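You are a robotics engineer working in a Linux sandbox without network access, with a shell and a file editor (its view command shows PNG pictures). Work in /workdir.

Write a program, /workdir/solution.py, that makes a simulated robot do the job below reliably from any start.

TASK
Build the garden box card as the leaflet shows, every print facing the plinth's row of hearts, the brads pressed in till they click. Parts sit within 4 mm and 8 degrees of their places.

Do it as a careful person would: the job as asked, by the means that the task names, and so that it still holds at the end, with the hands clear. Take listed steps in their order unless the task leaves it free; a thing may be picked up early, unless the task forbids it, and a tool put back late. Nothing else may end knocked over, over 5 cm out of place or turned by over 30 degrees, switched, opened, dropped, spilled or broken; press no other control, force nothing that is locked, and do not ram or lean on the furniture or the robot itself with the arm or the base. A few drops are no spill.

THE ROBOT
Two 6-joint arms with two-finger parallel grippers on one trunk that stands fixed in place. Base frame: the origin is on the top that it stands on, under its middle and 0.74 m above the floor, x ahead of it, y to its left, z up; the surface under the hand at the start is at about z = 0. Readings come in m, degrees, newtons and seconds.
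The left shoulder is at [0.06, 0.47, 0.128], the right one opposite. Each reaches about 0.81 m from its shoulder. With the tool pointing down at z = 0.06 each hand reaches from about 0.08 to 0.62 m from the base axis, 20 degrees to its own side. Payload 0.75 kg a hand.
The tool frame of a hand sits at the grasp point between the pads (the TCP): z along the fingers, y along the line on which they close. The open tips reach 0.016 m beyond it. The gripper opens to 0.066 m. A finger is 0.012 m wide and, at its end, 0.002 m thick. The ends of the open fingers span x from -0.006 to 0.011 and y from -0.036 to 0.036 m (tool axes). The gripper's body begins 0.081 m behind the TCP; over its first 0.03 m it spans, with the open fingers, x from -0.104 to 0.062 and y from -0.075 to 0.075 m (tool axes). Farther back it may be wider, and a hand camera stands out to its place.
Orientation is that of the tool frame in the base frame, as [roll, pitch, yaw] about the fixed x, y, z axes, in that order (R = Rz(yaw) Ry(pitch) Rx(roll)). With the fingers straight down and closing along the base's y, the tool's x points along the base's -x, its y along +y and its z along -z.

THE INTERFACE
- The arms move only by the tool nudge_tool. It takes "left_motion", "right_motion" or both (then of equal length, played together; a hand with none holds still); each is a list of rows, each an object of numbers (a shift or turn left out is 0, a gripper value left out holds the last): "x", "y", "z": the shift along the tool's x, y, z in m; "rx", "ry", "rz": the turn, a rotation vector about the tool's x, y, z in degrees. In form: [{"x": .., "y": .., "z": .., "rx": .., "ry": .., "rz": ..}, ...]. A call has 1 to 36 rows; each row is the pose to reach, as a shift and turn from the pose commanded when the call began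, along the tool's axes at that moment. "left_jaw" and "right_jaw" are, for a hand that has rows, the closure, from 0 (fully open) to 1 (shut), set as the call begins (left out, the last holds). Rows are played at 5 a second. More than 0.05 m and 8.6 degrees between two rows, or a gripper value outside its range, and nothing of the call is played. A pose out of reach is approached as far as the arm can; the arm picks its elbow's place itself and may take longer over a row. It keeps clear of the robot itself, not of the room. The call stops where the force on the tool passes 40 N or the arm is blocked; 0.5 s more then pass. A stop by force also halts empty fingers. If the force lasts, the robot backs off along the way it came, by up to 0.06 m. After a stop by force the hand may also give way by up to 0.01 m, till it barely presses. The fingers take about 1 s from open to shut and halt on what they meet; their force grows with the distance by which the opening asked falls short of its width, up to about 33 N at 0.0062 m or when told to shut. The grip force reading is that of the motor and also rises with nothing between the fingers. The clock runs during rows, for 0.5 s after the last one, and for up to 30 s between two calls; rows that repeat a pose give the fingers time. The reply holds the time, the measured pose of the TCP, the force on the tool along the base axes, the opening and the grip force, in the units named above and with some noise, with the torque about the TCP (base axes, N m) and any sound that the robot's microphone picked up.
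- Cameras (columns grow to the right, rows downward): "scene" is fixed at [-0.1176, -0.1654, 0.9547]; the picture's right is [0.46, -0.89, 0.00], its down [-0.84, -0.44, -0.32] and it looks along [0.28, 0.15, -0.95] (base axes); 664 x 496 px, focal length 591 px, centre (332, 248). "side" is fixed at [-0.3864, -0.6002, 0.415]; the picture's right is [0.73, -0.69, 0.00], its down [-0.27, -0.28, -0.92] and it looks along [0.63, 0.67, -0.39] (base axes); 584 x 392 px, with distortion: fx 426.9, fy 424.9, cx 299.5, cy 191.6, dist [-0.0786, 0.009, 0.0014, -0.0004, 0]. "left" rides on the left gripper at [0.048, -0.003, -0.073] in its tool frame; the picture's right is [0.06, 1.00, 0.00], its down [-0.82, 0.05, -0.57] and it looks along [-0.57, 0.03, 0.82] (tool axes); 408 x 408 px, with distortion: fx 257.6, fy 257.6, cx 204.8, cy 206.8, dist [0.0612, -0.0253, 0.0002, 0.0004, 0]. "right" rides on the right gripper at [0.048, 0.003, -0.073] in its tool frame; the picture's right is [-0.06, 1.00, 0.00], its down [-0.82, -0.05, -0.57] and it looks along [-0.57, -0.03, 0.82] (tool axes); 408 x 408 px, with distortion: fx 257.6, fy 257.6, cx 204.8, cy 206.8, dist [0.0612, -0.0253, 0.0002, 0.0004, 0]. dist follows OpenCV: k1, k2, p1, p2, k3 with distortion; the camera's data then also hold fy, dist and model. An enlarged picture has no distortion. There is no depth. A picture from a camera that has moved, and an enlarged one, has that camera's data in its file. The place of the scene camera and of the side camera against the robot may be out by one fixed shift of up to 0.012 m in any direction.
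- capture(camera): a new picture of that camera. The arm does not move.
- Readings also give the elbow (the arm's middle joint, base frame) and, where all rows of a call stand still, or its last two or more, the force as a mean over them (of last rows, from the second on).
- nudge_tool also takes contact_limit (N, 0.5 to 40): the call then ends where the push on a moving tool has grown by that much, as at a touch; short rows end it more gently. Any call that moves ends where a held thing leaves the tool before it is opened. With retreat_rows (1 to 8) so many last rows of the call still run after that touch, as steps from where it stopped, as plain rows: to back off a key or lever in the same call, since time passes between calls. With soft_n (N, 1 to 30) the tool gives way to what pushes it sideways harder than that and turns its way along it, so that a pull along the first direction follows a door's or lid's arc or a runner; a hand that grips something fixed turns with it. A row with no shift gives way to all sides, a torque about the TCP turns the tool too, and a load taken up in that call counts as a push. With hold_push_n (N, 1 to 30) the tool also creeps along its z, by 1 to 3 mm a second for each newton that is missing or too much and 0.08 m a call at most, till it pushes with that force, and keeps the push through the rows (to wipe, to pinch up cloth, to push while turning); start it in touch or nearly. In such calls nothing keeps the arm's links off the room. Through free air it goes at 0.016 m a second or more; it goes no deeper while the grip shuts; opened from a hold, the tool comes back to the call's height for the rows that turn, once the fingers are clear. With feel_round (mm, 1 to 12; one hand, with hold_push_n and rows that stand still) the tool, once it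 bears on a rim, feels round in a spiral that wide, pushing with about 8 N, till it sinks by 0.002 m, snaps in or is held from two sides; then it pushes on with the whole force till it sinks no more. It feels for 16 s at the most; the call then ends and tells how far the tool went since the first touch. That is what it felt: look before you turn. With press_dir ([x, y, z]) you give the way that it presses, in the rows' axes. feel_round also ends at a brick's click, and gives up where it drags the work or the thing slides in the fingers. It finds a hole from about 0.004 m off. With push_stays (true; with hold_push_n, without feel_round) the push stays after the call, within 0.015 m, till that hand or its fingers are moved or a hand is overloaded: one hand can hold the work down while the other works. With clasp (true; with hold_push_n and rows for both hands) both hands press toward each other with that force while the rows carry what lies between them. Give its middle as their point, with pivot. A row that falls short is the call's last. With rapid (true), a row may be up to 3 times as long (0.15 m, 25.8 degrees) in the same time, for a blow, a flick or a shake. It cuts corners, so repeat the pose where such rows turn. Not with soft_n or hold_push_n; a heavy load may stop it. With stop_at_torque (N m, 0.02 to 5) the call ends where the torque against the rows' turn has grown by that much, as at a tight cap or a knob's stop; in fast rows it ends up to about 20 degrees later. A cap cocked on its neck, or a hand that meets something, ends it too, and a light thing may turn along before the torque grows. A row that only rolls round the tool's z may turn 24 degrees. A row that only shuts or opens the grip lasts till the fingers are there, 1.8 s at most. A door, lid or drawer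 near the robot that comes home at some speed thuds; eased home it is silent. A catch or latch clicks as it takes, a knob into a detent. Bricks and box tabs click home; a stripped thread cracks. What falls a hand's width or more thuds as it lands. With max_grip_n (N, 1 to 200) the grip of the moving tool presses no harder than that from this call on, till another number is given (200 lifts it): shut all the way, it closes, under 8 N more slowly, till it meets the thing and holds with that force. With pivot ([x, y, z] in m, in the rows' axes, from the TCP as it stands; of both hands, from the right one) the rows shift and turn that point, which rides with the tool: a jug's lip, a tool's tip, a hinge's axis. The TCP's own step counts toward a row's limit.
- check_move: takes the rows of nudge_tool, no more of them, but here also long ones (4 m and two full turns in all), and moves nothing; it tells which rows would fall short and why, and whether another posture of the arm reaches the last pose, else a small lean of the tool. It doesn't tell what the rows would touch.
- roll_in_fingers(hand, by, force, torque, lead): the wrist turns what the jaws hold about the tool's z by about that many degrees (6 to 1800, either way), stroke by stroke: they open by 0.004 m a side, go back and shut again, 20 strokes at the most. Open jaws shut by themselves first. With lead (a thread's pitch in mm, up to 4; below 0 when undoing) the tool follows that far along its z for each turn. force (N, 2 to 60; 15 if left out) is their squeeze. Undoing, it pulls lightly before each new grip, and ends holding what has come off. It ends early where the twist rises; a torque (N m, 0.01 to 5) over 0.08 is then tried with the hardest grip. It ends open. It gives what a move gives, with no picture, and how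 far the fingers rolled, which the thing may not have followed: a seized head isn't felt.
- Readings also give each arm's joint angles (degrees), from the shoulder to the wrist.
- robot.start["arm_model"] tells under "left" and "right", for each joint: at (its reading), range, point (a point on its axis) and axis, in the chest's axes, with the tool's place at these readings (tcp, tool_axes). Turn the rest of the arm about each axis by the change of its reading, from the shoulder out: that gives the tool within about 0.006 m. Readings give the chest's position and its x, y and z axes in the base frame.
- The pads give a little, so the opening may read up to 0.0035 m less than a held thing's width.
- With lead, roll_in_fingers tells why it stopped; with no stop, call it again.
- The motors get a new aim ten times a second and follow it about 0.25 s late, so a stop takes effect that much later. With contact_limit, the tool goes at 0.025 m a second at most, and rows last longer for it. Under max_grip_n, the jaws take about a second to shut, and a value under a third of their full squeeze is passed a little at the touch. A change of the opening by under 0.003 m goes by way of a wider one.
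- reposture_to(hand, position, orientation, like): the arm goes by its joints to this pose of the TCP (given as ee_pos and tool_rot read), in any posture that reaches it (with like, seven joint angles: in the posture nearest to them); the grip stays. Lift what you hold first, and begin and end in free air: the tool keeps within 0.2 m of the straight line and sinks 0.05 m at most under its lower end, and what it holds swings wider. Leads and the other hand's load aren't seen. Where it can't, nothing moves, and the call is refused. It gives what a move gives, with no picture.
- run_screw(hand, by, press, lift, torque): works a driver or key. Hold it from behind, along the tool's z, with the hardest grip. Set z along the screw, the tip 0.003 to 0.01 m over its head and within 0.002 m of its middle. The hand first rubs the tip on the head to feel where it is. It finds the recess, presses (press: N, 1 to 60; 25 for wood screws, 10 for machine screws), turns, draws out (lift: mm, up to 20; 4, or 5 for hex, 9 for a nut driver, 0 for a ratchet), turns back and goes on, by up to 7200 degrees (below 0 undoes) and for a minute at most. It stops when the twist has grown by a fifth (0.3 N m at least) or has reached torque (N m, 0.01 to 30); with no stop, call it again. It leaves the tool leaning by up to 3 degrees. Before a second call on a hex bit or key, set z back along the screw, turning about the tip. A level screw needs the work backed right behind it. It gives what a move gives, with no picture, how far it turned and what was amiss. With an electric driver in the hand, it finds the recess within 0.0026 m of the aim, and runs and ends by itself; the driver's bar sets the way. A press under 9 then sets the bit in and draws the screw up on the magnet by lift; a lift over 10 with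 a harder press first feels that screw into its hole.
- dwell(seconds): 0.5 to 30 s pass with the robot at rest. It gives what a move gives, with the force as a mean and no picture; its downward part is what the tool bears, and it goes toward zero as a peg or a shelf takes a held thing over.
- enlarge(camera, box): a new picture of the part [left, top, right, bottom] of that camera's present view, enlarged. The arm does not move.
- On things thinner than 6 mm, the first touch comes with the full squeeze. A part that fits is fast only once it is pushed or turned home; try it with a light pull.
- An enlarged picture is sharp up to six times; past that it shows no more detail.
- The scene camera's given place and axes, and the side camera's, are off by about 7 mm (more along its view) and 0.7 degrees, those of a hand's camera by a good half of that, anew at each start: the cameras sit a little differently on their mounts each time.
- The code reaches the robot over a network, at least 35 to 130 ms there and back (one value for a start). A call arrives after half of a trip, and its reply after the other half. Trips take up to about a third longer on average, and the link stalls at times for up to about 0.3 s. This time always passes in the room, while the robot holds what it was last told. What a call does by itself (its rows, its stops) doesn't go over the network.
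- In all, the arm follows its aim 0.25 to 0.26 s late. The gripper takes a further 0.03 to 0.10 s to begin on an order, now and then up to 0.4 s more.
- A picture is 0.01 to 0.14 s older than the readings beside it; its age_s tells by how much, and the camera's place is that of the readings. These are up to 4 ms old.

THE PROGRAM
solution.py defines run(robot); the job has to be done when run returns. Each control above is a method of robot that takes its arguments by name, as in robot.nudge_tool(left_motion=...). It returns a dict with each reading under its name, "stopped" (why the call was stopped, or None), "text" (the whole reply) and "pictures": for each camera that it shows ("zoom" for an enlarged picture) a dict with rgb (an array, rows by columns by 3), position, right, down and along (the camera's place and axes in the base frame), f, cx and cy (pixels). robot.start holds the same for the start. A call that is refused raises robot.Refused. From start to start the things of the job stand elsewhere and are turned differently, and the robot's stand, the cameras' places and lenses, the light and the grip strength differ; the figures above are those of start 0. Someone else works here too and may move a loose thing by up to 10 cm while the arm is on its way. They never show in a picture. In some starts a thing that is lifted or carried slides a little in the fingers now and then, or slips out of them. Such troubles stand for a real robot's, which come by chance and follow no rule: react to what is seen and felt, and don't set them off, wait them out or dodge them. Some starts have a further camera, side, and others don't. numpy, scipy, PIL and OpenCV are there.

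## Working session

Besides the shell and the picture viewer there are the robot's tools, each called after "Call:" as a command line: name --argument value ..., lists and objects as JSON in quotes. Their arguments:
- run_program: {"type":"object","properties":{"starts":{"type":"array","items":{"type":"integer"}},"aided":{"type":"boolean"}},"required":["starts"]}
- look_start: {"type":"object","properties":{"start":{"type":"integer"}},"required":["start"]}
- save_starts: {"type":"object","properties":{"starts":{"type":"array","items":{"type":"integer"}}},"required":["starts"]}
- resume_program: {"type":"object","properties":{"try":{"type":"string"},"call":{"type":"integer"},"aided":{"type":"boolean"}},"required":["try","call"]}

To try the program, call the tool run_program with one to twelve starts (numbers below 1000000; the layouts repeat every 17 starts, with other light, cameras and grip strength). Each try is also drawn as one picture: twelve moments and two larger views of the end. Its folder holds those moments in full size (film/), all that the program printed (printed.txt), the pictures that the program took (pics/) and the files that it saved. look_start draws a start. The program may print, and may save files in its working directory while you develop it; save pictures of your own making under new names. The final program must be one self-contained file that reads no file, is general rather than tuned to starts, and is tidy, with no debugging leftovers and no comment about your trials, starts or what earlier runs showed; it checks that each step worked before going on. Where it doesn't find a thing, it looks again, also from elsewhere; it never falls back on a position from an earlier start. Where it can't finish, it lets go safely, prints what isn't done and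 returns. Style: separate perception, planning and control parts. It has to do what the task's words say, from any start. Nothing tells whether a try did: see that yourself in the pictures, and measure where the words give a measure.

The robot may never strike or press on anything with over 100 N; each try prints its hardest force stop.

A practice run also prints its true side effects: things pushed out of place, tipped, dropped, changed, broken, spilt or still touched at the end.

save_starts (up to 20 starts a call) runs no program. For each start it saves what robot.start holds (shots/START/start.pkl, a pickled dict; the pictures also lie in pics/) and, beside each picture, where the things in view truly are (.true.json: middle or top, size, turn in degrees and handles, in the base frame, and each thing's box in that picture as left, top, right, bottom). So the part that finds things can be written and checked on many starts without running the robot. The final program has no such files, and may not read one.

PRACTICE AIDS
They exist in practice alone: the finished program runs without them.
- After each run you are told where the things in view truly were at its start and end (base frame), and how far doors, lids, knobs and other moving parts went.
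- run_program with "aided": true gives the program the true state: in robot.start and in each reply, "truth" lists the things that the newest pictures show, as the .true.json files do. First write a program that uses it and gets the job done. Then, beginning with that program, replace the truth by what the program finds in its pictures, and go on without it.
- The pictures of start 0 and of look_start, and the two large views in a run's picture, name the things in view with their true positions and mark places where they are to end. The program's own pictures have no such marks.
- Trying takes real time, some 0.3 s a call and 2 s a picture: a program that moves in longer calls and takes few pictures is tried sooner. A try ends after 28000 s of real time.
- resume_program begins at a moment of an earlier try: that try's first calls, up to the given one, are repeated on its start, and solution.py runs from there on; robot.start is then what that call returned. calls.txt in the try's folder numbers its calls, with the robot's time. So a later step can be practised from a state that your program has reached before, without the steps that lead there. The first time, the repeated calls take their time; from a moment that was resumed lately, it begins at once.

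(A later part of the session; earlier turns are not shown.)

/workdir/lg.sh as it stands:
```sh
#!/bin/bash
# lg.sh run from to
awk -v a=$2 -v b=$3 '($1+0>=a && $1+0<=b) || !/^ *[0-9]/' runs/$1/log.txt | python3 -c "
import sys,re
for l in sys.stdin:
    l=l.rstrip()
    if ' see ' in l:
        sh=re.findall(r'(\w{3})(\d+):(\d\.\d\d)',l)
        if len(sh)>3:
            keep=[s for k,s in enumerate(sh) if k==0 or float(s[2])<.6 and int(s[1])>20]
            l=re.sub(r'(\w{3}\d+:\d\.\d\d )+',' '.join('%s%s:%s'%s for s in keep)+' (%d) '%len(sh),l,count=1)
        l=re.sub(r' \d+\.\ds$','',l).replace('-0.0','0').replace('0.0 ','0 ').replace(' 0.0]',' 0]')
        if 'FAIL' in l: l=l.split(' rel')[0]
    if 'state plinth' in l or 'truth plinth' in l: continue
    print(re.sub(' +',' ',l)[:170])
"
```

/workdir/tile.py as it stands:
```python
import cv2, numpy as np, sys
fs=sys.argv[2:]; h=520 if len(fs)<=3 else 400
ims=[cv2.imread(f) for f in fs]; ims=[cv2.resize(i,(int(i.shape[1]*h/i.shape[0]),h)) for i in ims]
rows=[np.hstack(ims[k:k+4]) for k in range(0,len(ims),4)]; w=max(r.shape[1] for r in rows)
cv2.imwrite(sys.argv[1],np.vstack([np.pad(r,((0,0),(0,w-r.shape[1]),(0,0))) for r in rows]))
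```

```bash
cd /workdir && python3 tile.py v/a.png runs/025_start31/o117.jpg runs/025_start31/o118.jpg runs/025_start31/o119.jpg runs/025_start31/o121.jpg && for s in 27 22 18; do ./lg.sh 025_start$s 0 2000 | grep -B3 -A1 "LOST" | grep -v "^--" | cut -c1-110 | grep -E "FAIL|LOST" | awk '{printf "%s:%s ", $3, $NF} END {print ""}' | cut -c1-600; done
```

```text
75:clo79:0.47 76:clo83:0.54 77:clo152:0.42 cloud:cloud cloud:cloud 86:clo75:0.44 87:clo79:0.47 88:clo82:0.57 cloud:cloud cloud:cloud 205:ban100:0.49 206:ban100:0.63 207:ban64:0.34 banner:banner 
cloud:cloud cloud:cloud cloud:cloud cloud:cloud cloud:cloud 174:pin72:0.43 175:pin74:0.47 176:pin80:0.51 pink:flower 178:pin71:0.44 179:pin72:0.53 180:pin80:0.51 pink:flower 182:pin70:0.41 183:pin72:0.50 184:pin76:0.51 pink:flower 186:pin71:0.34 187:pin73:0.37 188:pin80:0.49 pink:flower 190:pin70:0.43 191:pin73:0.45 192:pin81:0.38 pink:flower 
82:hil66:0.47 83:hil63:0.62 84:hil66:0.56 hill:hill hill:hill 133:ora105:0.09 134:ora94:0.12 135:ora78:0.18 orange:flower 136:FAIL 159:ora55:0.40 160:ora78:0.64 161:ora57:0.63 orange:flower 163:ora50:0.48 164:ora62:0.55 165:ora69:0.54 orange:flower 170:ora60:0.42 171:ora58:0.36 172:ora57:0.63 orange:flower red:flower 338:red57:0.49 339:red77:0.61 340:red57:0.47 red:flower 342:red49:0.45 343:red47:0.47 344:red58:0.36 red:flower 
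```

View /workdir/v/a.png

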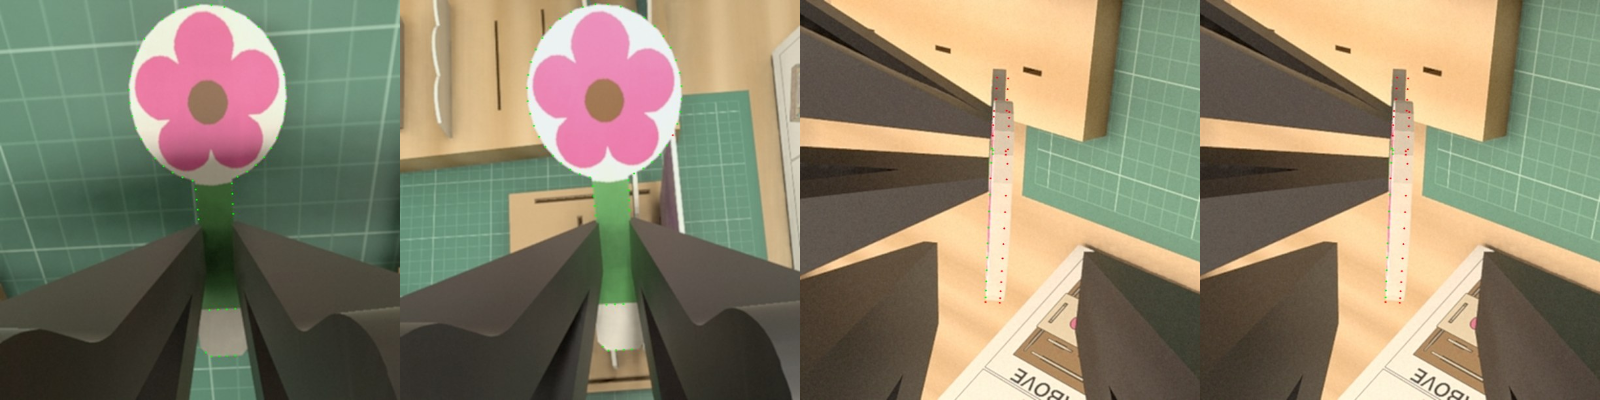

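```bash
cd /workdir && cat src/f_plan.py
```

```text
def hull_points(corners, spacing=12 * MM):
    """Points along all short connections of a convex piece's corners."""
    points = [corners]
    for a, b in itertools.combinations(corners, 2):
        if np.isclose(a, b, atol=11 * MM).sum() >= 2 or abs(a[2] - b[2]) > 40 * MM > 2 * norm((a - b)[:2]) - 25 * MM:
            points.append(np.linspace(a, b, int(norm(b - a) / spacing) + 2)[1:-1])
    return np.vstack(points)


def tool_axes(yaw, tilt=0.0):
    """A tool that points down with its camera side toward `yaw`, and leans that way by `tilt`."""
    return turn(z=yaw) @ turn(x=np.pi) @ turn(y=-tilt)


def at_tips(pose):
    """The tool pose that puts the middle of the fingertips at the given pose."""
    return pose @ shift(x=-3 * MM, z=-TIP)


class Boxes:
    """Boxes, each given as a pose with the lowest and the highest corner in it."""

    def __init__(self, boxes):
        into = np.array([inv(pose) for pose, _, _ in boxes])
        low, high = (np.array([box[k] for box in boxes], float) for k in (1, 2))
        self.turns, self.shifts = into[:, :3, :3].transpose(0, 2, 1), (into[:, :3, 3] - (low + high) / 2)[:, None]
        self.halves = ((high - low) / 2)[:, None]

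    def distances(self, points):
        outside = abs(points @ self.turns + self.shifts) - self.halves
        return (norm(np.maximum(outside, 0), axis=2) + np.minimum(outside.max(2), 0)).min(0)


class Obstacles(Boxes):
    """Boxes that one arm has to keep away from, and the points of that arm that are tested."""

    def __init__(self, world, hand, gap=None, ignore=(), other_angles=None, alone=False):
        self.hand = hand
        other = next(h for h in world.hands.values() if h is not hand)
        own_load = world.load(hand.tool)
        other_pose = raised(other.pose(other_angles), 10 if alone else 0)
        boxes = [(np.eye(4), (-1, -1, -1), (1, 1, 0)),                          # table
                 (shift(z=0.08) @ turn(y=-16 * DEG), (-0.2, -0.024, 0), (0.022, 0.024, 0.6)),     # leaning post
                 (np.eye(4), (-0.4, -0.1, 0.48), (-0.02, 0.1, 0.8)),            # the head on it
                 (np.eye(4), (-0.036, -0.036, 0), (0.036, 0.036, 0.1))]
        for yaw in (0, 30 * DEG, 60 * DEG):                                     # its foot and the arms' feet
            boxes.append((turn(z=yaw), (-0.05, -0.014, 0), (0.05, 0.014, 0.04)))
            boxes.append((turn(z=yaw), (-0.014, -0.05, 0), (0.014, 0.05, 0.04)))
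        for h in (hand, other):
            x, y, _ = h.kinematics.points[1]
            for yaw in (0, 45 * DEG):
                boxes.append((flat(x, y, 0, yaw), (-0.1, -0.04, 0), (0.1, 0.04, 0.02)))
                boxes.append((flat(x, y, 0, yaw), (-0.04, -0.1, 0), (0.04, 0.1, 0.02)))
            boxes.append((shift(x, y), (-0.06, -0.06, 0), (0.06, 0.06, 0.16)))
            boxes.append((shift(0.37, 0.57 * h.sign), (-0.125, -0.125, 0), (0.125, 0.125, 0.06)))    # a tray
        boxes += [(shift(*spot), np.full(3, -11 * MM), np.full(3, 11 * MM)) for spot in world.spots]
        for thing in world.belief.frames:
            shape = getattr(thing, "shape", None)
            if shape is not None and shape.outline is not None and thing not in own_load and thing not in ignore:
                boxes.append((other_pose @ thing.value if thing.parent is other.tool else thing.pose(), *shape.bounds()))
        super().__init__(boxes + [(other_pose, piece.min(0), piece.max(0)) for piece in hand_slices(other.gap)])
        self.other_links = self.links(other, other.angles if other_angles is None else other_angles)[1] + 10 * alone
        self.points = np.vstack([hull_points(piece) for piece in hand_hulls(hand.gap if gap is None else gap)]
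                                + [apply(thing.value, thing.shape.rows[::4, :3]) for thing in own_load])

    @staticmethod
    def links(hand, angles):
        pose, _, joints = hand.kinematics.forward(angles + hand.joints.value)
        return pose, np.linspace(joints[2], joints[4], 7)

    def clearance(self, angles, tips=0.0):
        """The least free distance round the arm; the fingertips may come lower by `tips`."""
        pose, links = self.links(self.hand, angles)
        points = apply(pose, self.points) + tips * (self.points[:, 2:] > -10 * MM) * UP
        gaps = self.distances(np.r_[points, links])
        to_other = norm(np.r_[points[::4], links][:, None] - self.other_links, axis=2).min(1)
        return min(gaps[:len(points)].min(), gaps[len(points):].min() - 0.04,
                   to_other[:-len(links)].min() - 0.045, to_other[-len(links):].min() - 0.09)


class Planner:
    """Postures, straight paths and free routes of one arm."""

    LEEWAY = 9 * DEG     # a motion under way may come so much nearer to the limits than a plan may

    def __init__(self, world, hand):
        self.world, self.hand = world, hand
        self.random = np.random.default_rng(0)
        self.way_in = []         # postures along the last route, which may also lead back out

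    def allowed(self, angles, leeway=0.0):
        """Within the joint limits, clear of the wrist's dead point, and with the elbow over the bench."""
        low, high = self.hand.kinematics.limits.T
        elbow = self.hand.kinematics.forward(angles)[2][2]
        return np.minimum(angles - low, high - angles).min() > 5 * DEG - leeway and angles[2] < 152 * DEG + leeway \
            and angles[4] > 12 * DEG - leeway / 2 and abs(elbow[1]) < 0.61 + 0.1 * leeway

    def solve(self, pose, near=None, leeway=0.0):
        hand = self.hand
        near = np.zeros(6) if near is None else near
        angles = hand.kinematics.inverse(pose @ inv(hand.tool.value), near) - hand.joints.value
        if not self.allowed(angles, leeway):
            raise Unreachable("no allowed posture")
        return np.clip(angles, *(hand.kinematics.limits + (1.5 * DEG, -1.5 * DEG)).T)

    def postures(self, poses):
        """The postures for all of the poses, or none if one of them cannot be reached."""
        try:
            return [self.solve(pose) for pose in poses]
        except Unreachable:
            return []

    def mean_strain(self, postures):
        return np.mean([self.strain(angles) for angles in postures])

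    def strain(self, angles):
        """How awkward a posture is: nearly stretched, tightly folded, or close to a wrist limit."""
        degrees = np.degrees(angles)
        return (max(0, 65 - degrees[2]) / 12) ** 2 + (max(0, degrees[2] - 135) / 8) ** 2 \
            + (max(0, 30 - degrees[4]) / 10) ** 2 + (max(0, degrees[4] - 105) / 10) ** 2 \
            + (max(0, abs(degrees[3]) - 70) / 30) ** 2 + (max(0, abs(degrees[5]) - 130) / 25) ** 2

    def line(self, poses, step, start=None, leeway=LEEWAY):
        """Postures along straight lines through the poses, at most `step` apart."""
        path = [self.hand.angles if start is None else start]
        here = self.hand.pose(path[0])
        for goal in poses:
            move = pose_twist(inv(here) @ goal)
            count = int(max(norm(move[:3]) / step, norm(move[3:]) / min(6 * DEG, 15 * step))) + 1
            for k in range(count):
                path.append(self.solve(between(here, goal, (k + 1) / count), path[-1], leeway))
                if abs(path[-1] - path[-2]).max() > 45 * DEG:
                    raise Unreachable("the wrist would have to swing round")
            here = goal
        return path[1:]

    def spaced(self, a, b):
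        ends = [self.hand.pose(angles) for angles in (a, b)]
        count = int(max(norm(ends[0][:3, 3] - ends[1][:3, 3]) / 0.028, abs(b - a).max() / (6 * DEG))) + 1
        return list(np.linspace(a, b, count + 1)[1:])

    def ways_out(self, angles):
        """Postures a little above and behind the given one."""
        pose, found = self.hand.pose(angles), []
        steps = [(0, 0, z) for z in (0.04, 0.09, 0.14, 0.19)] + [(0, y, 0.04) for y in (-0.06, 0.06)] + [(0.04, 0, 0.16)]
        for option in [shift(*step) @ pose for step in steps] + [pose @ shift(z=z) for z in (-0.05, -0.1)]:
            try:
                found.append(self.solve(option, angles, self.LEEWAY / 3))
            except Unreachable:
                pass
        return found

    def clear_above(self, pose, gap, least):
        """The lowest pose straight above the given one from which the hand can travel freely."""
        obstacles, found = Obstacles(self.world, self.hand, gap, alone=True), raised(pose, least)
        for height in np.arange(least, 0.13, 0.01):
            try:
                clearance = obstacles.clearance(self.solve(raised(pose, height), leeway=self.LEEWAY / 3))
            except Unreachable:
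                break
            found = raised(pose, height)
            if clearance > 12 * MM:
                break
        return found

    def route(self, goal, gap, margin=14 * MM):
        """Postures that lead from the present one to the goal without touching anything."""
        start = self.hand.angles
        obstacles = Obstacles(self.world, self.hand, gap)
        ends = [(angles, min(margin, obstacles.clearance(angles) - 1.5 * MM)) for angles in (start, goal)]
        if ends[1][1] < -1 * MM:
            raise Unreachable("something is in the way at the goal")

        def free(angles):
            needed = min([margin] + [least + 0.05 * norm(angles - end) for end, least in ends])
            near_end = min(norm(angles - start), norm(angles - goal)) < 0.5
            return obstacles.clearance(angles) >= needed and (near_end or self.allowed(angles, self.LEEWAY / 3))

        nodes, known = [start, goal], {}
        for round_ in range(8):
            path = self.shortest(nodes, known, lambda a, b: all(free(q) for q in self.halved(a, b)))
            if path:
                self.way_in = [angles for a, b in zip(path, path[1:]) for angles in self.spaced(a, b)]
                return self.way_in
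            if round_ == 0:
                fresh = self.ways_out(start) + self.ways_out(goal)
            elif round_ == 1:
                fresh = self.way_in[::-1][:24:2]
            else:
                fresh = [start + (goal - start) * self.random.random() + np.radians((0, -8, -8, 0, -8, 0))
                         + self.random.normal(size=6) * np.radians((12, 12, 14, 15, 22, 25)) for _ in range(25)]
            nodes += [angles for angles in fresh if free(angles)]
        raise Unreachable("no free route")

    def halved(self, a, b):
        """Postures between two others, the middle ones first."""
        count = 2 * len(self.spaced(a, b))
        return [a + (b - a) * k / count for k in sorted(range(1, count), key=lambda k: -(k & -k))]

    @staticmethod
    def shortest(nodes, known, connected):
        """The shortest way from the first node to the second; connections are tested only when needed."""
        weighed = np.array(nodes) * (1.5, 1.5, 1.2, 0.5, 0.7, 0.4)
        while True:
            lengths = norm(weighed[:, None] - weighed, axis=2) + 0.05
            for pair, is_open in known.items():
                if not is_open:
                    lengths[pair] = lengths[pair[::-1]] = 0
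            previous = dijkstra(lengths, indices=0, return_predecessors=True)[1]
            if previous[1] < 0:
                return None
            order = [1]
            while order[0] != 0:
                order.insert(0, previous[order[0]])
            for pair in zip(order, order[1:]):
                if pair not in known:
                    known[pair] = connected(nodes[pair[0]], nodes[pair[1]])
                if not known[pair]:
                    break
            else:
                return [nodes[k] for k in order]

    def viewing_pose(self, target, azimuth, elevation, distance, roll=0.0, off_axis=18 * DEG):
        """The tool pose that shows the target beyond the fingertips, from the given direction."""
        aim = tool_axes(azimuth, 90 * DEG - elevation) @ turn(z=roll)
        axes = aim @ turn(y=off_axis)
        return rigid(axes[:3, :3], target - distance * aim[:3, 2] - axes[:3, :3] @ self.hand.camera.value[:3, 3])

    def views(self, target, azimuth, elevation, distance, other_postures=()):
        """Postures that show the target and leave room for the other arm, the best ones first."""
        scenes = [Obstacles(self.world, self.hand, MAX_GAP, other_angles=angles) for angles in (None, *other_postures)]
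        used = set()
        for swings, steps_back in (((0, -15, 15, -30, 30), (0, -35, 45)), ((0, -25, 25, -50, 50, -75, 75), (0, 45, 90))):
            options = []
            for turned, lifted, farther, roll in itertools.product(swings, (0, 10, -8, 22), steps_back,
                                                                   (0, 45, -45, 90, -90)):
                try:
                    angles = self.solve(self.viewing_pose(target, azimuth + turned * DEG, elevation + lifted * DEG,
                                                          distance + farther * MM, roll * DEG))
                except Unreachable:
                    continue
                cost = (turned / 15) ** 2 + (lifted / 10) ** 2 + (farther / 40) ** 2 + abs(roll) / 60
                options.append((cost + 0.5 * self.strain(angles), (turned, lifted), angles))
            for _, direction, angles in sorted(options, key=lambda option: option[0]):
                if direction not in used and all(obstacles.clearance(angles) > 20 * MM for obstacles in scenes):
                    used.add(direction)
                    yield angles
```

```bash
cd /workdir && ./lg.sh 025_start18 428 604 | grep -vE "see [0-9]|settle|touch|Traceback|File|\^|~|^ (self|step|yield|return|raise)" | cut -c1-200 | head -30; echo; ./lg.sh 025_start18 405 429 | cut -c1-170 | grep -vE "Traceback|File|\^|~"| head -60
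```

```text
 _move(s, poses, step, **o)
<run_path>.Interrupted: the left arm stopped: the held thing has left the tool

During handling of the above exception, another exception occurred:

 say('BACKOFF', arm.side, slipped, [p.name for p in s.world.load(arm.hand.tool)]); _bo(s, arm, slipped)
 arm.withdraw(20 * MM)
 _move(s, poses, step, **o)
<run_path>.Interrupted: the left arm stopped: stopped in row 1 (left hand): the held thing left the tool; the commanded pose is now the measured one

 429 == butterfly sim 790 real 1023
 431 plan butterfly right [0.0 41.9 0.0] z[-0.17 -0.98 0. ] y[0. 0. 1.] early 0 0.4s
 438 gap right [0.0] [1.7] 28.4
 440 offset butterfly [274.0 27.1 -19.2 0.1 3.5 0.2]
 444 DROPPED butterfly 12 15 [165.9 22.0 68.5]
 444 BACKOFF right True ['butterfly']
 496 print False
<run_path>.Trouble: the butterfly cannot be found

 596 gap left [66.0] [65.8] 0.1
 599 gap right [66.0] [66.1] 0.0
 603 == red flower sim 1251 real 1638
<run_path>.Trouble: the meadow does not go into its slot

<run_path>.Trouble: the banner does not go into its slot


 408 see 181 right -> plinth OK pli474:0.99 (7) rel [0 0.1 0 0 0 0] own [0 0 0 0 0 0]
 408 see 182 right -> orange flower FAIL ora121:0.46
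 408 see 183 right -> orange flower FAIL ora121:0.45
 408 see 184 right -> orange flower OK ora120:0.65 rel [-22.8 -4.9 2.0 -2.7 0.1 -19.9] own [-22.8 -4.9 1.9 -2.7 0.1 -19.9]
 409 see 185 left -> plinth OK pli165:0.88 (6) rel [0.6 0 0.3 0 -0.1 0.1] own [0.1 0 0 0 0 0]
 409 see 186 left -> orange flower OK ora89:0.72 rel [1.3 2.2 1.7 -0.2 0 0.1] own [1.3 2.1 1.6 -0.2 -0.1 0.1]
 416 settle left 6 [1.5 4.3 -2.2 1.5 4.3 -2.2] -> [-0.2 2.0 -5.3 -0.2 2.0 -5.4]
 417 touch left err [11.4 -4.4 9.0] F [7.2, -0.2, 19.2] gap 0.0026
 417 offset orange flower [5.0 14.8 -12.3 1.1 1.1 1.7]
 418 see 187 right -> plinth OK pli473:0.98 (7) rel [-0.1 -0.5 0 0 0 0] own [-0.1 -0.5 0 0 0 0]
 418 see 188 right -> orange flower OK ora122:0.51 rel [0.3 -1.7 0.1 0 0.3 -0.8] own [0.3 -1.6 0 0 0.3 -0.8]
 418 see 189 right -> orange flower FAIL ora119:0.54
 418 see 190 right -> orange flower OK ora86:0.66 rel [-15.3 19.4 1.4 -0.4 1.9 -17.6] own [-15.3 19.4 1.4 -0.4 1.9 -17.6]
 418 offset orange flower [-15.0 34.3 -10.5 0.5 3.1 -16.0]
 419 BACKOFF left True ['orange flower']
 420 STOPPED stopped in row 1 (left hand): the held thing left the tool; the commanded pose is now the measured one
 return step(*arguments)
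 self.seat_card(self.arms[hand.side], card)
 arm.move([raised(arm.hand.pose(), TAB_DEPTH + 4 * MM - height)], 3 * MM, touching=True, hold=0)
 _move(s, poses, step, **o)
 self.follow(self.plan.line(poses, step), **options)
 q0 = s.hand.angles.copy(); st = s.slack.state.copy(); a0 = s.aim; _follow(s, path, gap, hold, touching, **o)
 self.send(aims + aims[-1:] * hold, gap, **options)
 raise Interrupted(self, "the held thing has left the tool")
<run_path>.Interrupted: the left arm stopped: the held thing has left the tool

During handling of the above exception, another exception occurred:

 step()
 yield name, lambda name=name: self.insist(self.build_card, world.cards[name])
 self.back_off(stop.arm, stop.slipped)
 say('BACKOFF', arm.side, slipped, [p.name for p in s.world.load(arm.hand.tool)]); _bo(s, arm, slipped)
 arm.withdraw(20 * MM)
 self.move([raised(self.hand.pose(), height)], step, touching=True, hold=0)
 _move(s, poses, step, **o)
 self.follow(self.plan.line(poses, step), **options)
 q0 = s.hand.angles.copy(); st = s.slack.state.copy(); a0 = s.aim; _follow(s, path, gap, hold, touching, **o)
 self.send(aims + aims[-1:] * hold, gap, **options)
 raise Interrupted(self, reply["stopped"])
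<run_path>.Interrupted: the left arm stopped: stopped in row 1 (left hand): the held thing left the tool; the commanded pose is now the measured one

 422 gap left [8.0] [8.1] 0.1
 423 touch left err [-7.0 6.0 -11.9] F [-0.4, -1.2, -2.7] gap 0.0081
 425 gap right [66.0] [66.1] 0.1
 426 touch right err [0.8 -0.6 -0.5] F [-0.2, -0.3, -2.4] gap 0.0661
 429 == butterfly sim 790 real 1023
 step()
 yield name, lambda name=name: self.insist(self.build_card, world.cards[name])
 return step(*arguments)
 self.take_card(card) if card.parent else self.pick_up(card)
 self.lookout.find_fallen(card)
 raise Trouble("the " + part.name + " cannot be found")
<run_path>.Trouble: the butterfly cannot be found

 step()
 yield name, lambda name=name: self.insist(self.build_card, world.cards[name])
 return step(*arguments)
 self.seat_card(self.arms[hand.side], card)
 raise Trouble("the " + card.name + " does not go into its slot")
<run_path>.Trouble: the meadow does not go into its slot
```

```bash
cd /workdir && cat slips.py; python3 slips.py 023; grep -c "left the tool" runs/0[12]*/log.txt | grep -v ":0" | head -40; cat src/f2_grips.py | sed -n 1,136p
```

```text
import re,glob,sys,numpy as np
for f in sorted(sum([glob.glob('runs/%s*/log.txt'%p) for p in sys.argv[1:]],[])):
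    L=open(f).read().split('\n'); name=None; held=False; out=[]; force=None
    for i,l in enumerate(L):
        if ' == ' in l: name=re.search('== (.*) sim',l).group(1); held=False
        m=re.search(r'gap (\w+) \[0.0\] \[.*\] (\S+)',l)
        if m: held=True; first=True; force=(m.group(1),m.group(2))
        elif re.search(r'gap \w+ \[(6|25|62).0\]',l): held=False
        m=re.search(r'see (\d+) \w+ -> (.*?) (OK|FAIL) (\S*).* own \[(.*?)\]',l)
        if m and held and m.group(2)==name and m.group(3)=='OK':
            o=np.array(m.group(5).split(),float)
            if np.linalg.norm(o[:3])>(3.2 if first else 2.5) or abs(o[3:]).max()>3.5: out.append('%s#%s%s %s'%(name,m.group(1),'*'*first,o))
            first=False
        if 'left the tool' in l: out.append('OUT '+name)
    print(f[5:17],*out,sep='\n    ')
023_start11/
    cloud#53 [ 3.2  0.1 -0.  -0.  -0.1  2.1]
    cloud#55 [ 2.6  0.2 -0.   0.1  0.   1.7]
    brad 1#222 [ 0.5  0.   2.5  0.4 -1.9 -0. ]
023_start12/
    brad 1#207 [ -0.9  -0.    0.3  -0.  -11.    0. ]
    brad 2#230 [-0.3 -0.  -0.8  0.1  4.7 -0. ]
023_start13/
    brad 2#301 [-1.4  0.   0.3  0.  -6.6 -0. ]
023_start14/
    OUT cloud
    OUT cloud
023_start15/
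    roof#183* [-0.6  0.1 -7.  -0.5 -0.1 -0.5]
    roof#195 [-0.1 -0.  -0.1 -0.1 -4.7  0. ]
    brad 3#264 [-0.3  0.  -0.5 -0.   5.5  0. ]
023_start16/
    brad 1#208 [ 0.5 -0.   1.   0.3 -3.8 -0. ]
    brad 2#237 [-0.3 -0.   2.9 -0.2  2.9 -0.1]
    brad 3#260 [ 1.  -0.  -1.4 -0.  -5.1  0. ]
023_start19/
023_start22/
    hill#73* [ 2.8 -2.8 -0.1  0.5 -0.2  4.2]
    meadow#131* [ -1.8 -11.4   0.4  -0.5   0.3   3.4]
    roof#208 [-0.   0.   0.2  0.   3.6  0. ]
023_start23/
    brad 3#270 [ 0.6 -0.   2.6  0.   2.8  0. ]
023_start25/
    right wall#156* [-6.1 -5.9 -7.   4.3  0.8 -3.1]
    right wall#163 [ 0.1 -0.1  7.5 -4.1 -0.5  0.1]
    right wall#167 [-0.  -0.3  6.8 -3.8 -0.5  0. ]
    right wall#173 [-1.5 -3.6  0.2 -0.1  0.1  1.4]
    right wall#174 [-2.3 -4.   1.3 -0.7  0.3  0.9]
    brad 1#221 [-0.5  0.  -0.1  0.  -9.5 -0. ]
023_start37/
    pink flower#82* [ 1.7 -2.9  0.1 -0.1 -0.1  1. ]
    butterfly#103* [14.3 -1.6  0.7 -1.1  0.1 15.5]
    meadow#125 [-0.3 -0.5  2.1 -3.6  1.2  0.6]
    brad 1#207 [-0.9 -0.   1.5  0.   3.8  0. ]
    brad 2#226* [-0.2  0.2 -3.2 -0.  -0.8  0. ]
    brad 2#230 [ 0.7 -0.  -0.8  0.2 -5.  -0. ]
    brad 2#231 [ 1.5  0.  -1.1  0.1 -7.6 -0. ]
    brad 3#257 [-0.7 -0.   2.  -0.1  3.7 -0. ]
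023_start7/l
runs/013_start7/log.txt:2
runs/018_start7/log.txt:1
runs/022_start12/log.txt:2
runs/022_start7/log.txt:1
runs/023_start14/log.txt:2
runs/024_start33/log.txt:1
runs/025_start18/log.txt:4
def cheapest(options, further, least=0.5):
    """The best of (cost, option) pairs once `further(option)` is added, which seldom is under `least`."""
    best = np.inf, None
    for cost, option in sorted(options, key=lambda pair: pair[0]):
        if cost + least > best[0]:
            break
        best = min(best, (cost + further(option), option), key=lambda pair: pair[0])
    return best


def misses(tool, missed):
    """How often the fingers have come up empty from a tool pose like this one."""
    return sum(norm((tool - other)[:3, 3]) < 0.02 and abs(tool[:3, 1] @ other[:3, 1]) > 0.95 for other in missed)



def edge_points(things):
    return np.vstack([apply(thing.pose(), thing.shape.rows[:, :3]) for thing in things] + [-UP])


def finger_room(tool, gap, points):
    """The least distance between the fingers and the given points."""
    points = apply(inv(tool), points)
    back = (TIP - points[:, 2]) / MM
    near, far, _, outer = finger_section(gap, np.clip(back, 0, 86))
    x, y = points[:, 0] / MM, abs(points[:, 1]) / MM
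    outside = np.c_[np.maximum(x - near, far - x), y - outer, -back]
    return (norm(np.maximum(outside, 0), axis=1) + np.minimum(outside.max(1), 0)).min() * MM


def card_grips(card):
    """Tool poses in a card's frame that pinch its upper edge, each with a cost."""
    spots = [0] if card.tab < 20 else [0, -8, 8] if card.top(0) > 110 * MM else range(-56, 57, 8)
    for x in spots:
        if abs(x) * MM < card.outline[:, 0].max() - 7 * MM:
            top = card.top(x * MM)
            for depth, tilt, yaw in itertools.product((21, 17, 13, 9), (0, 10, 20, 30, 40, -10), (0, np.pi)):
                tips = shift(x * MM, 0, max(top - depth * MM, 7 * MM)) @ tool_axes(yaw, tilt * DEG)
                yield (x / 40) ** 2 + (tilt / 30) ** 2 + ((22 - depth) / 7) ** 2, turn(x=-90 * DEG) @ at_tips(tips)


def over_seat(seat_pose, height, lean):
    """A card above its seat, leaning forward about the lower edge of its tab."""
    return seat_pose @ shift(y=height - TAB_DEPTH) @ turn(x=lean) @ shift(y=TAB_DEPTH)


class CardPlan(NamedTuple):
    """How one arm holds a card and seats it.

    The fingers are thicker than the gaps between the rows. A low card in front of tall ones is
    therefore leant forward and let go `early`, with its tab only part of the way in.
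    """

    grip: np.ndarray
    seat: np.ndarray
    early: float
    lean: float

    OPEN, RELEASED = 12 * MM, 6 * MM     # the fingers' opening round the card before and after
    ENDINGS = ((0, 0), (4 * MM, 2 * DEG), (6 * MM, 3.5 * DEG), (8 * MM, 5 * DEG))


def seatings(planner, card):
    """The plans by which an arm can seat a card, each with a cost."""
    world, plinth = planner.world, planner.world.plinth.pose()
    seats = [PLINTH_SEATS[card.name] @ turn(y=swing) for swing in (0, np.pi)[:1 + (card.name in WALLS)]]
    built = edge_points(thing for thing in world.load(world.plinth) if thing is not card)
    obstacles = Obstacles(world, planner.hand, CardPlan.OPEN, [card] + world.with_load(world.plinth), alone=True)
    for (cost, grip), seat_pose in itertools.product(card_grips(card.shape), seats):
        postures = planner.postures([raised(plinth @ seat_pose @ grip, height) for height in (0, 0.04)])
        if postures and obstacles.clearance(postures[0]) > 5 * MM:
            rooms = [finger_room(plinth @ over_seat(seat_pose, *ending) @ grip, CardPlan.RELEASED, built)
                     for ending in CardPlan.ENDINGS]
            price, ending = min((ending[0] / MM + 3 * max(0, 2 - room / MM), ending)
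                                for ending, room in zip(CardPlan.ENDINGS, rooms))
            yield cost + price + planner.mean_strain(postures) / 2, CardPlan(grip, seat_pose, *ending)


def card_plan(planner, card):
    """The best plan for a card that stands in a slot."""
    world = planner.world
    left_behind = edge_points(thing for thing in world.load(card.parent) if thing is not card)
    obstacles = Obstacles(world, planner.hand, CardPlan.OPEN, world.with_load(card.parent), alone=True)

    def further(plan):
        source = card.pose() @ plan.grip
        postures = planner.postures([source, raised(source, 0.03)])
        if min(map(obstacles.clearance, postures), default=0) < 5 * MM:
            return np.inf
        return planner.mean_strain(postures) / 2 + max(0, 4 - finger_room(source, CardPlan.OPEN, left_behind) / MM) ** 2

    best = cheapest(seatings(planner, card), further, 0)[1]
    if best is None:
        raise Unreachable("no grip on the " + card.name + " suits both its place and its seat")
    return best


def floor_gap(pose, world, discs):
    """How far the plinth at the given pose is from the other things on the table."""
    rim = apply(pose, in_space(np.r_[world.plinth.shape.outline, along_outline(world.plinth.shape.outline, 0.01)[0]]))
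    gaps = [norm(rim[:, :2], axis=1).min() - 0.052, -apply(inv(world.easel.pose()), rim)[:, 1].max() - 3 * MM]
    for frame, points in [(rack, rim) for rack in world.racks.values()] + [(None, discs)] * (len(discs) > 0):
        shape = (frame or world.plinth).shape
        outside = abs(apply(inv(frame.pose() if frame else pose), points)[:, :2]) - shape.outline.max(0)
        distance = (norm(np.maximum(outside, 0), axis=1) + np.minimum(outside.max(1), 0)).min()
        gaps.append(distance - (0 if frame else 12 * MM))
    return min(gaps)


def plinth_slide(world):
    """Poses that slide the plinth to the work place, turning it where there is most room."""
    goal, discs = WORK_PLACE, np.reshape(world.spots, (-1, 3))
    start = flat(*world.plinth.pose()[:2, 3], BOARD_TOP, heading(world.plinth.pose()))
    swing = wrap(heading(goal) - heading(start))
    allowance = max(0.0, 6 * MM - floor_gap(start, world, discs))
    best = (-np.inf, [])
    for x, y in itertools.product(np.arange(0.15, 0.221, 0.01), np.arange(0.0, 0.091, 0.01)):
        turning = [flat(x, y, BOARD_TOP, heading(start) + swing * part) for part in np.linspace(0, 1, 19)]
        room = min([floor_gap(between(start, turning[0], 0.5), world, discs) + allowance]
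                   + [floor_gap(pose, world, discs) for pose in turning + [between(turning[-1], goal, 0.5), goal]])
        way = norm(start[:2, 3] - (x, y)) + norm(goal[:2, 3] - (x, y))
        best = max(best, (min(room, 12 * MM) - 0.03 * way, turning[::3] + [goal]), key=lambda item: item[0])
    return best[1]


def plinth_grip(planner, poses):
    """The tool's pose on the plinth for pinching the wood between two long slots, and the poses it can go through."""
    start, options = planner.world.plinth.pose(), []
    for yaw, (penalty, way) in itertools.product((0, np.pi), ((0, poses), (2, poses[:len(poses) // 2]))):
        grip = shift(0, -11 * MM, -3 * MM) @ at_tips(tool_axes(yaw))
        with suppress(Unreachable):
            path = planner.line([pose @ grip for pose in [start] + way], 0.02, planner.solve(start @ grip), 0)
            options.append((max(map(planner.strain, path)) + 0.3 * abs(path[-1][5]) + penalty, grip, way))
    if not options:
        raise Unreachable("the plinth cannot be turned")
    return min(options, key=lambda option: option[0])[1:]
```

```bash
cd /workdir && cat ed.py && cat src/f3_brads.py && cat src/a_geometry.py | sed -n 1,117p
```

```text
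import glob
def sub(f,a,b,n=1):
    f=glob.glob('/workdir/src/'+f+'_*.py')[0] if '.' not in f else f
    s=open(f).read(); assert a in s,(f,a); open(f,'w').write(s.replace(a,b) if n==0 else s.replace(a,b,n))
def roof_grip(planner):
    """Which way round the roof is taken (0 or pi), and the tool's pose on it for holding it across its middle."""
    world, options = planner.world, []
    roof, goal = world.roof, world.plinth.pose() @ ROOF_ON_WALLS
    goals = [goal, raised(goal, 0.04)] + [raised(goal, 0.02) @ shift(x=6 * MM * k) @ turn(y=4.5 * DEG * k) for k in (1, -1)]
    obstacles = Obstacles(world, planner.hand, MAX_GAP, world.with_load(roof), alone=True)
    for swing, yaw, tilt, depth in itertools.product((0, np.pi)[:1 if roof.parent is world.plinth else 2], (0, np.pi),
                                                     np.radians(range(-20, 31, 5)), (10.5, 6.5, 3.5)):
        source, grip = roof.pose() @ turn(z=swing), shift(z=-depth * MM) @ at_tips(tool_axes(yaw, tilt))
        postures = planner.postures([pose @ grip for pose in [source, raised(source, 0.04)] + goals])
        if postures and min(obstacles.clearance(angles, 5 * MM) for angles in postures) > 3 * MM:
            options.append((planner.mean_strain(postures) + (tilt / (30 * DEG)) ** 2 - depth, swing, grip))
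    if not options:
        raise Unreachable("no grip on the roof suits both its place and its seat")
    return min(options, key=lambda option: option[0])[1:]


def wall_tabs(world):
    """Where the tabs on top of the two walls are, in the plinth's frame."""
    return np.array([apply(world.cards[name].value, (0, 114 * MM, 0)) for name in WALLS])


def over_walls(world, end, height, other_height, aside=0.0):
    """The roof's pose with the slot at one end over its wall's tab, and its ends at these heights above home."""
    tabs = wall_tabs(world)
    span = tabs[1] - tabs[0]
    axes = turn(z=np.arctan2(span[1], span[0])) @ turn(y=(other_height - height) / (2 * ROOF_SLOTS[end, 0]))
    place = shift(tabs[end, 0] + aside, tabs[end, 1], height) @ ROOF_ON_WALLS
    return world.plinth.pose() @ place @ axes @ shift(*-ROOF_SLOTS[end])


def brad_grip(angle):
    """The tool's pose in a brad's frame, leaning from its axis by `angle` degrees about the closing line.

    The fingertips stay above the head's underside, and above the table however the brad rests.
    """
    beyond, height = (np.interp(abs(angle), (0, 30, 45, 60, 90, 135, 180), values) * MM
                      for values in ((0, 1.5, 2, 2.5, 4.5, 2, 0), (1.8, 3.9, 4.8, 5.5, 4, 4.5, 7)))
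    return shift(-np.sign(angle) * beyond, 0, height) @ at_tips(tool_axes(0, angle * DEG))


class BradPlan:
    """Which arm takes a loose brad, with what grip, and where it brings it.

    `seat` is the brad's pose in the roof. If no grip suits both the way it rests and one of the
    holes, `seat` is None, and the brad is first set down at `rest`, where it is easier to take.
    Tool poses like those that have `missed` before are shunned.
    """

    OPEN, RELEASED = 31 * MM, 25 * MM
    STEEPEST = 55        # degrees between hand and brad with which it can still be put into the roof

    def __init__(self, planners, brad, holes, missed):
        self.world, self.holes, self.missed, self.seats = planners[0].world, holes, missed, {}
        self.obstacles = {planner: Obstacles(self.world, planner.hand, self.OPEN, [brad], alone=True)
                          for planner in planners}
        self.seat = self.rest = None
        pick = self.direct(brad.pose())[1]
        if pick:
            self.seat = self.best_seat(*pick[:2])[1]
        else:
            pick, self.rest = self.indirect(brad.pose())
        planner, self.angle, self.source = pick
        self.side, self.grip = planner.hand.side, brad_grip(self.angle)

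    def cost(self, planner, angle, pose):
        """How awkward it is to come down on a brad at this pose with that grip."""
        tool = pose @ brad_grip(angle)
        postures = planner.postures([tool, raised(tool, 0.035)])
        room = min((self.obstacles[planner].clearance(angles, 6 * MM) for angles in postures), default=0) / MM
        if room < 1.5:
            return np.inf
        return planner.mean_strain(postures) + max(0, 7 - room) / 2 + max(0, 4 - room) + 2 * misses(tool, self.missed)

    @staticmethod
    def turned(pose):
        """The brad's pose, turned about its axis so that its y is level, with its lean in degrees."""
        axis = pose[:3, 2]
        yaws = np.arange(24) * 15 * DEG if abs(axis[2]) > 0.95 else np.arctan2(axis[1], axis[0]) + np.array([0, np.pi])
        for yaw in yaws:
            lean = np.arctan2(axis[0] * np.cos(yaw) + axis[1] * np.sin(yaw), axis[2])
            yield flat(*pose[:3, 3], yaw) @ turn(y=lean), 5 * round(lean / DEG / 5)

    def picks(self, pose):
        """The ways of taking a brad, as (planner, grip angle, the brad's pose for that grip) with a cost."""
        return [((tilt / 40) ** 2, (planner, (tilt - lean + 180) % 360 - 180, source)) for planner, (source, lean), tilt
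                in itertools.product(self.obstacles, self.turned(pose), (-45, -35, -20, -10, 0, 10, 20, 35, 45))]

    def best_seat(self, planner, angle):
        if (planner, angle) not in self.seats:
            seats = [(0, flat(x, 0, 0, spin * DEG)) for x in self.holes for spin in range(0, 360, 20)]
            self.seats[planner, angle] = cheapest(
                seats, lambda seat: self.cost(planner, angle, self.world.roof.pose() @ seat))
        return self.seats[planner, angle]

    def direct(self, pose):
        def further(pick):
            cost = self.cost(*pick)
            return cost if cost == np.inf else cost + self.best_seat(*pick[:2])[0]

        return cheapest([(cost + (pick[1] / 35) ** 2, pick) for cost, pick in self.picks(pose)
                         if self.holes and abs(pick[1]) <= self.STEEPEST], further)

    def indirect(self, pose):
        rated = sorted(((cost + self.cost(*pick), pick) for cost, pick in self.picks(pose)), key=lambda pair: -pair[0])
        picks = {pick[:2]: (cost, pick) for cost, pick in rated if cost < np.inf}.values()
        options = []
        for (x, y, level), (penalty, lean), yaw, (cost, pick) in itertools.product(
                self.free_places(), ((0, 0), (0.5, 44), (0.5, -44), (3, 90), (3, -90), (4, 100), (4, -100)),
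                np.arange(12) * 30 * DEG, picks):
            tilt = (pick[1] + lean + 180) % 360 - 180
            if abs(tilt) <= 46:
                way = norm(pose[:2, 3] - (x, y))
                options.append((cost + penalty + (tilt / 40) ** 2 + 2 * way, (pick, (x, y, level, lean * DEG, yaw))))

        def further(option):
            pick, rest = option[0], brad_at_rest(*option[1])
            cost = self.cost(*pick[:2], rest)
            onward = cost < np.inf and self.holes and abs(rest[2, 2]) < 0.95
            return cost + min(self.direct(rest)[0] / 2, 4) if onward else cost

        best = cheapest(options, further)[1]
        if best is None:
            raise Unreachable("a brad lies where it cannot be taken")
        return best[0], brad_at_rest(*best[1])

    def free_places(self):
        """Level places away from the plinth that have room for a brad, as x, y and height."""
        world = self.world
        around = 24 * MM * np.array([(1, 1, 0), (1, -1, 0), (-1, 1, 0), (-1, -1, 0)])
        for place in block(np.arange(0.05, 0.36, 0.05), np.arange(-0.36, 0.3, 0.045), [0]):
            levels = [world.level_at(corner) for corner in place + around]
            props = abs(apply(inv(world.racks["right"].pose() @ ROOF_ON_RACK), place)[:2]) < (0.07, 0.05)
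            if np.ptp(levels) < 2 * MM and norm(place[:2] - WORK_PLACE[:2, 3]) > WORK_RADIUS + 0.02 and not props.all() \
                    and all(norm(place[:2] - spot[:2]) > 0.045 for spot in world.spots):
                yield place[0], place[1], levels[0]
"""Builds the garden box card with two arms.

One hand carries a part while the other one watches it with its camera. Every picture is matched
against edge models of the things, which keeps one joint estimate of their poses and of the arms'
errors. The file has five parts: geometry, models, perception, planning and control, and the job.
Lengths are in metres and angles in radians, unless a name or a comment says otherwise.
"""
import itertools
from contextlib import suppress
from functools import cache, cached_property
from typing import NamedTuple

import cv2
import numpy as np
from scipy.ndimage import gaussian_filter1d
from scipy.sparse.csgraph import dijkstra
from scipy.spatial import cKDTree
from scipy.spatial.transform import Rotation

# ======================================================================================
# Geometry
# ======================================================================================

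MM = 1e-3
DEG = np.pi / 180
UP = np.array([0.0, 0.0, 1.0])
inv = np.linalg.inv
norm = np.linalg.norm


class Trouble(Exception):
    """A step cannot be done."""


class Unreachable(Trouble):
    """No allowed posture of the arm gives a pose."""


def unit(vectors):
    return vectors / np.maximum(norm(vectors, axis=-1, keepdims=True), 1e-12)


def in_space(points):
    """Points of a plane, with a z of zero added."""
    return np.pad(points, ((0, 0), (0, 1)))


def rotation(vector):
    return cv2.Rodrigues(np.asarray(vector, float))[0]


def rotation_vector(matrix):
    return Rotation.from_matrix(matrix).as_rotvec()


def rigid(turn=np.eye(3), place=(0, 0, 0)):
    pose = np.zeros(turn.shape[:-2] + (4, 4))
    pose[..., :3, :3], pose[..., :3, 3], pose[..., 3, 3] = turn, place, 1
    return pose


def shift(x=0.0, y=0.0, z=0.0):
    return rigid(place=(x, y, z))


def turn(x=0.0, y=0.0, z=0.0):
    return rigid(rotation((x, y, z)))


def flat(x, y, z, yaw):
    return rigid(rotation((0, 0, yaw)), (x, y, z))


def twist_pose(twist):
    return rigid(rotation(twist[3:]), twist[:3])


def pose_twist(pose):
    return np.r_[pose[:3, 3], rotation_vector(pose[:3, :3])]


def adjoint(pose):
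    """The matrix that turns a twist in a pose's own axes into one about the origin."""
    axes = pose[:3, :3]
    return np.block([[axes, np.cross(pose[:3, 3], axes.T).T], [np.zeros((3, 3)), axes]])


def apply(pose, points):
    return np.asarray(points, float) @ pose[:3, :3].T + pose[:3, 3]


def raised(pose, height):
    return shift(z=height) @ pose


def at_height(pose, height):
    return raised(pose, height - pose[2, 3])


def heading(pose):
    return np.arctan2(pose[1, 0], pose[0, 0])


def wrap(angle):
    return (angle + np.pi) % (2 * np.pi) - np.pi


def angle_about(axis, a, b):
    return np.arctan2(axis @ np.cross(a, b), a @ b - (a @ axis) * (b @ axis))


def between(a, b, part):
    """The pose that lies the given part of the way from a to b."""
    swing = rotation(rotation_vector(a[:3, :3].T @ b[:3, :3]) * part)
    return rigid(a[:3, :3] @ swing, a[:3, 3] + (b[:3, 3] - a[:3, 3]) * part)
```

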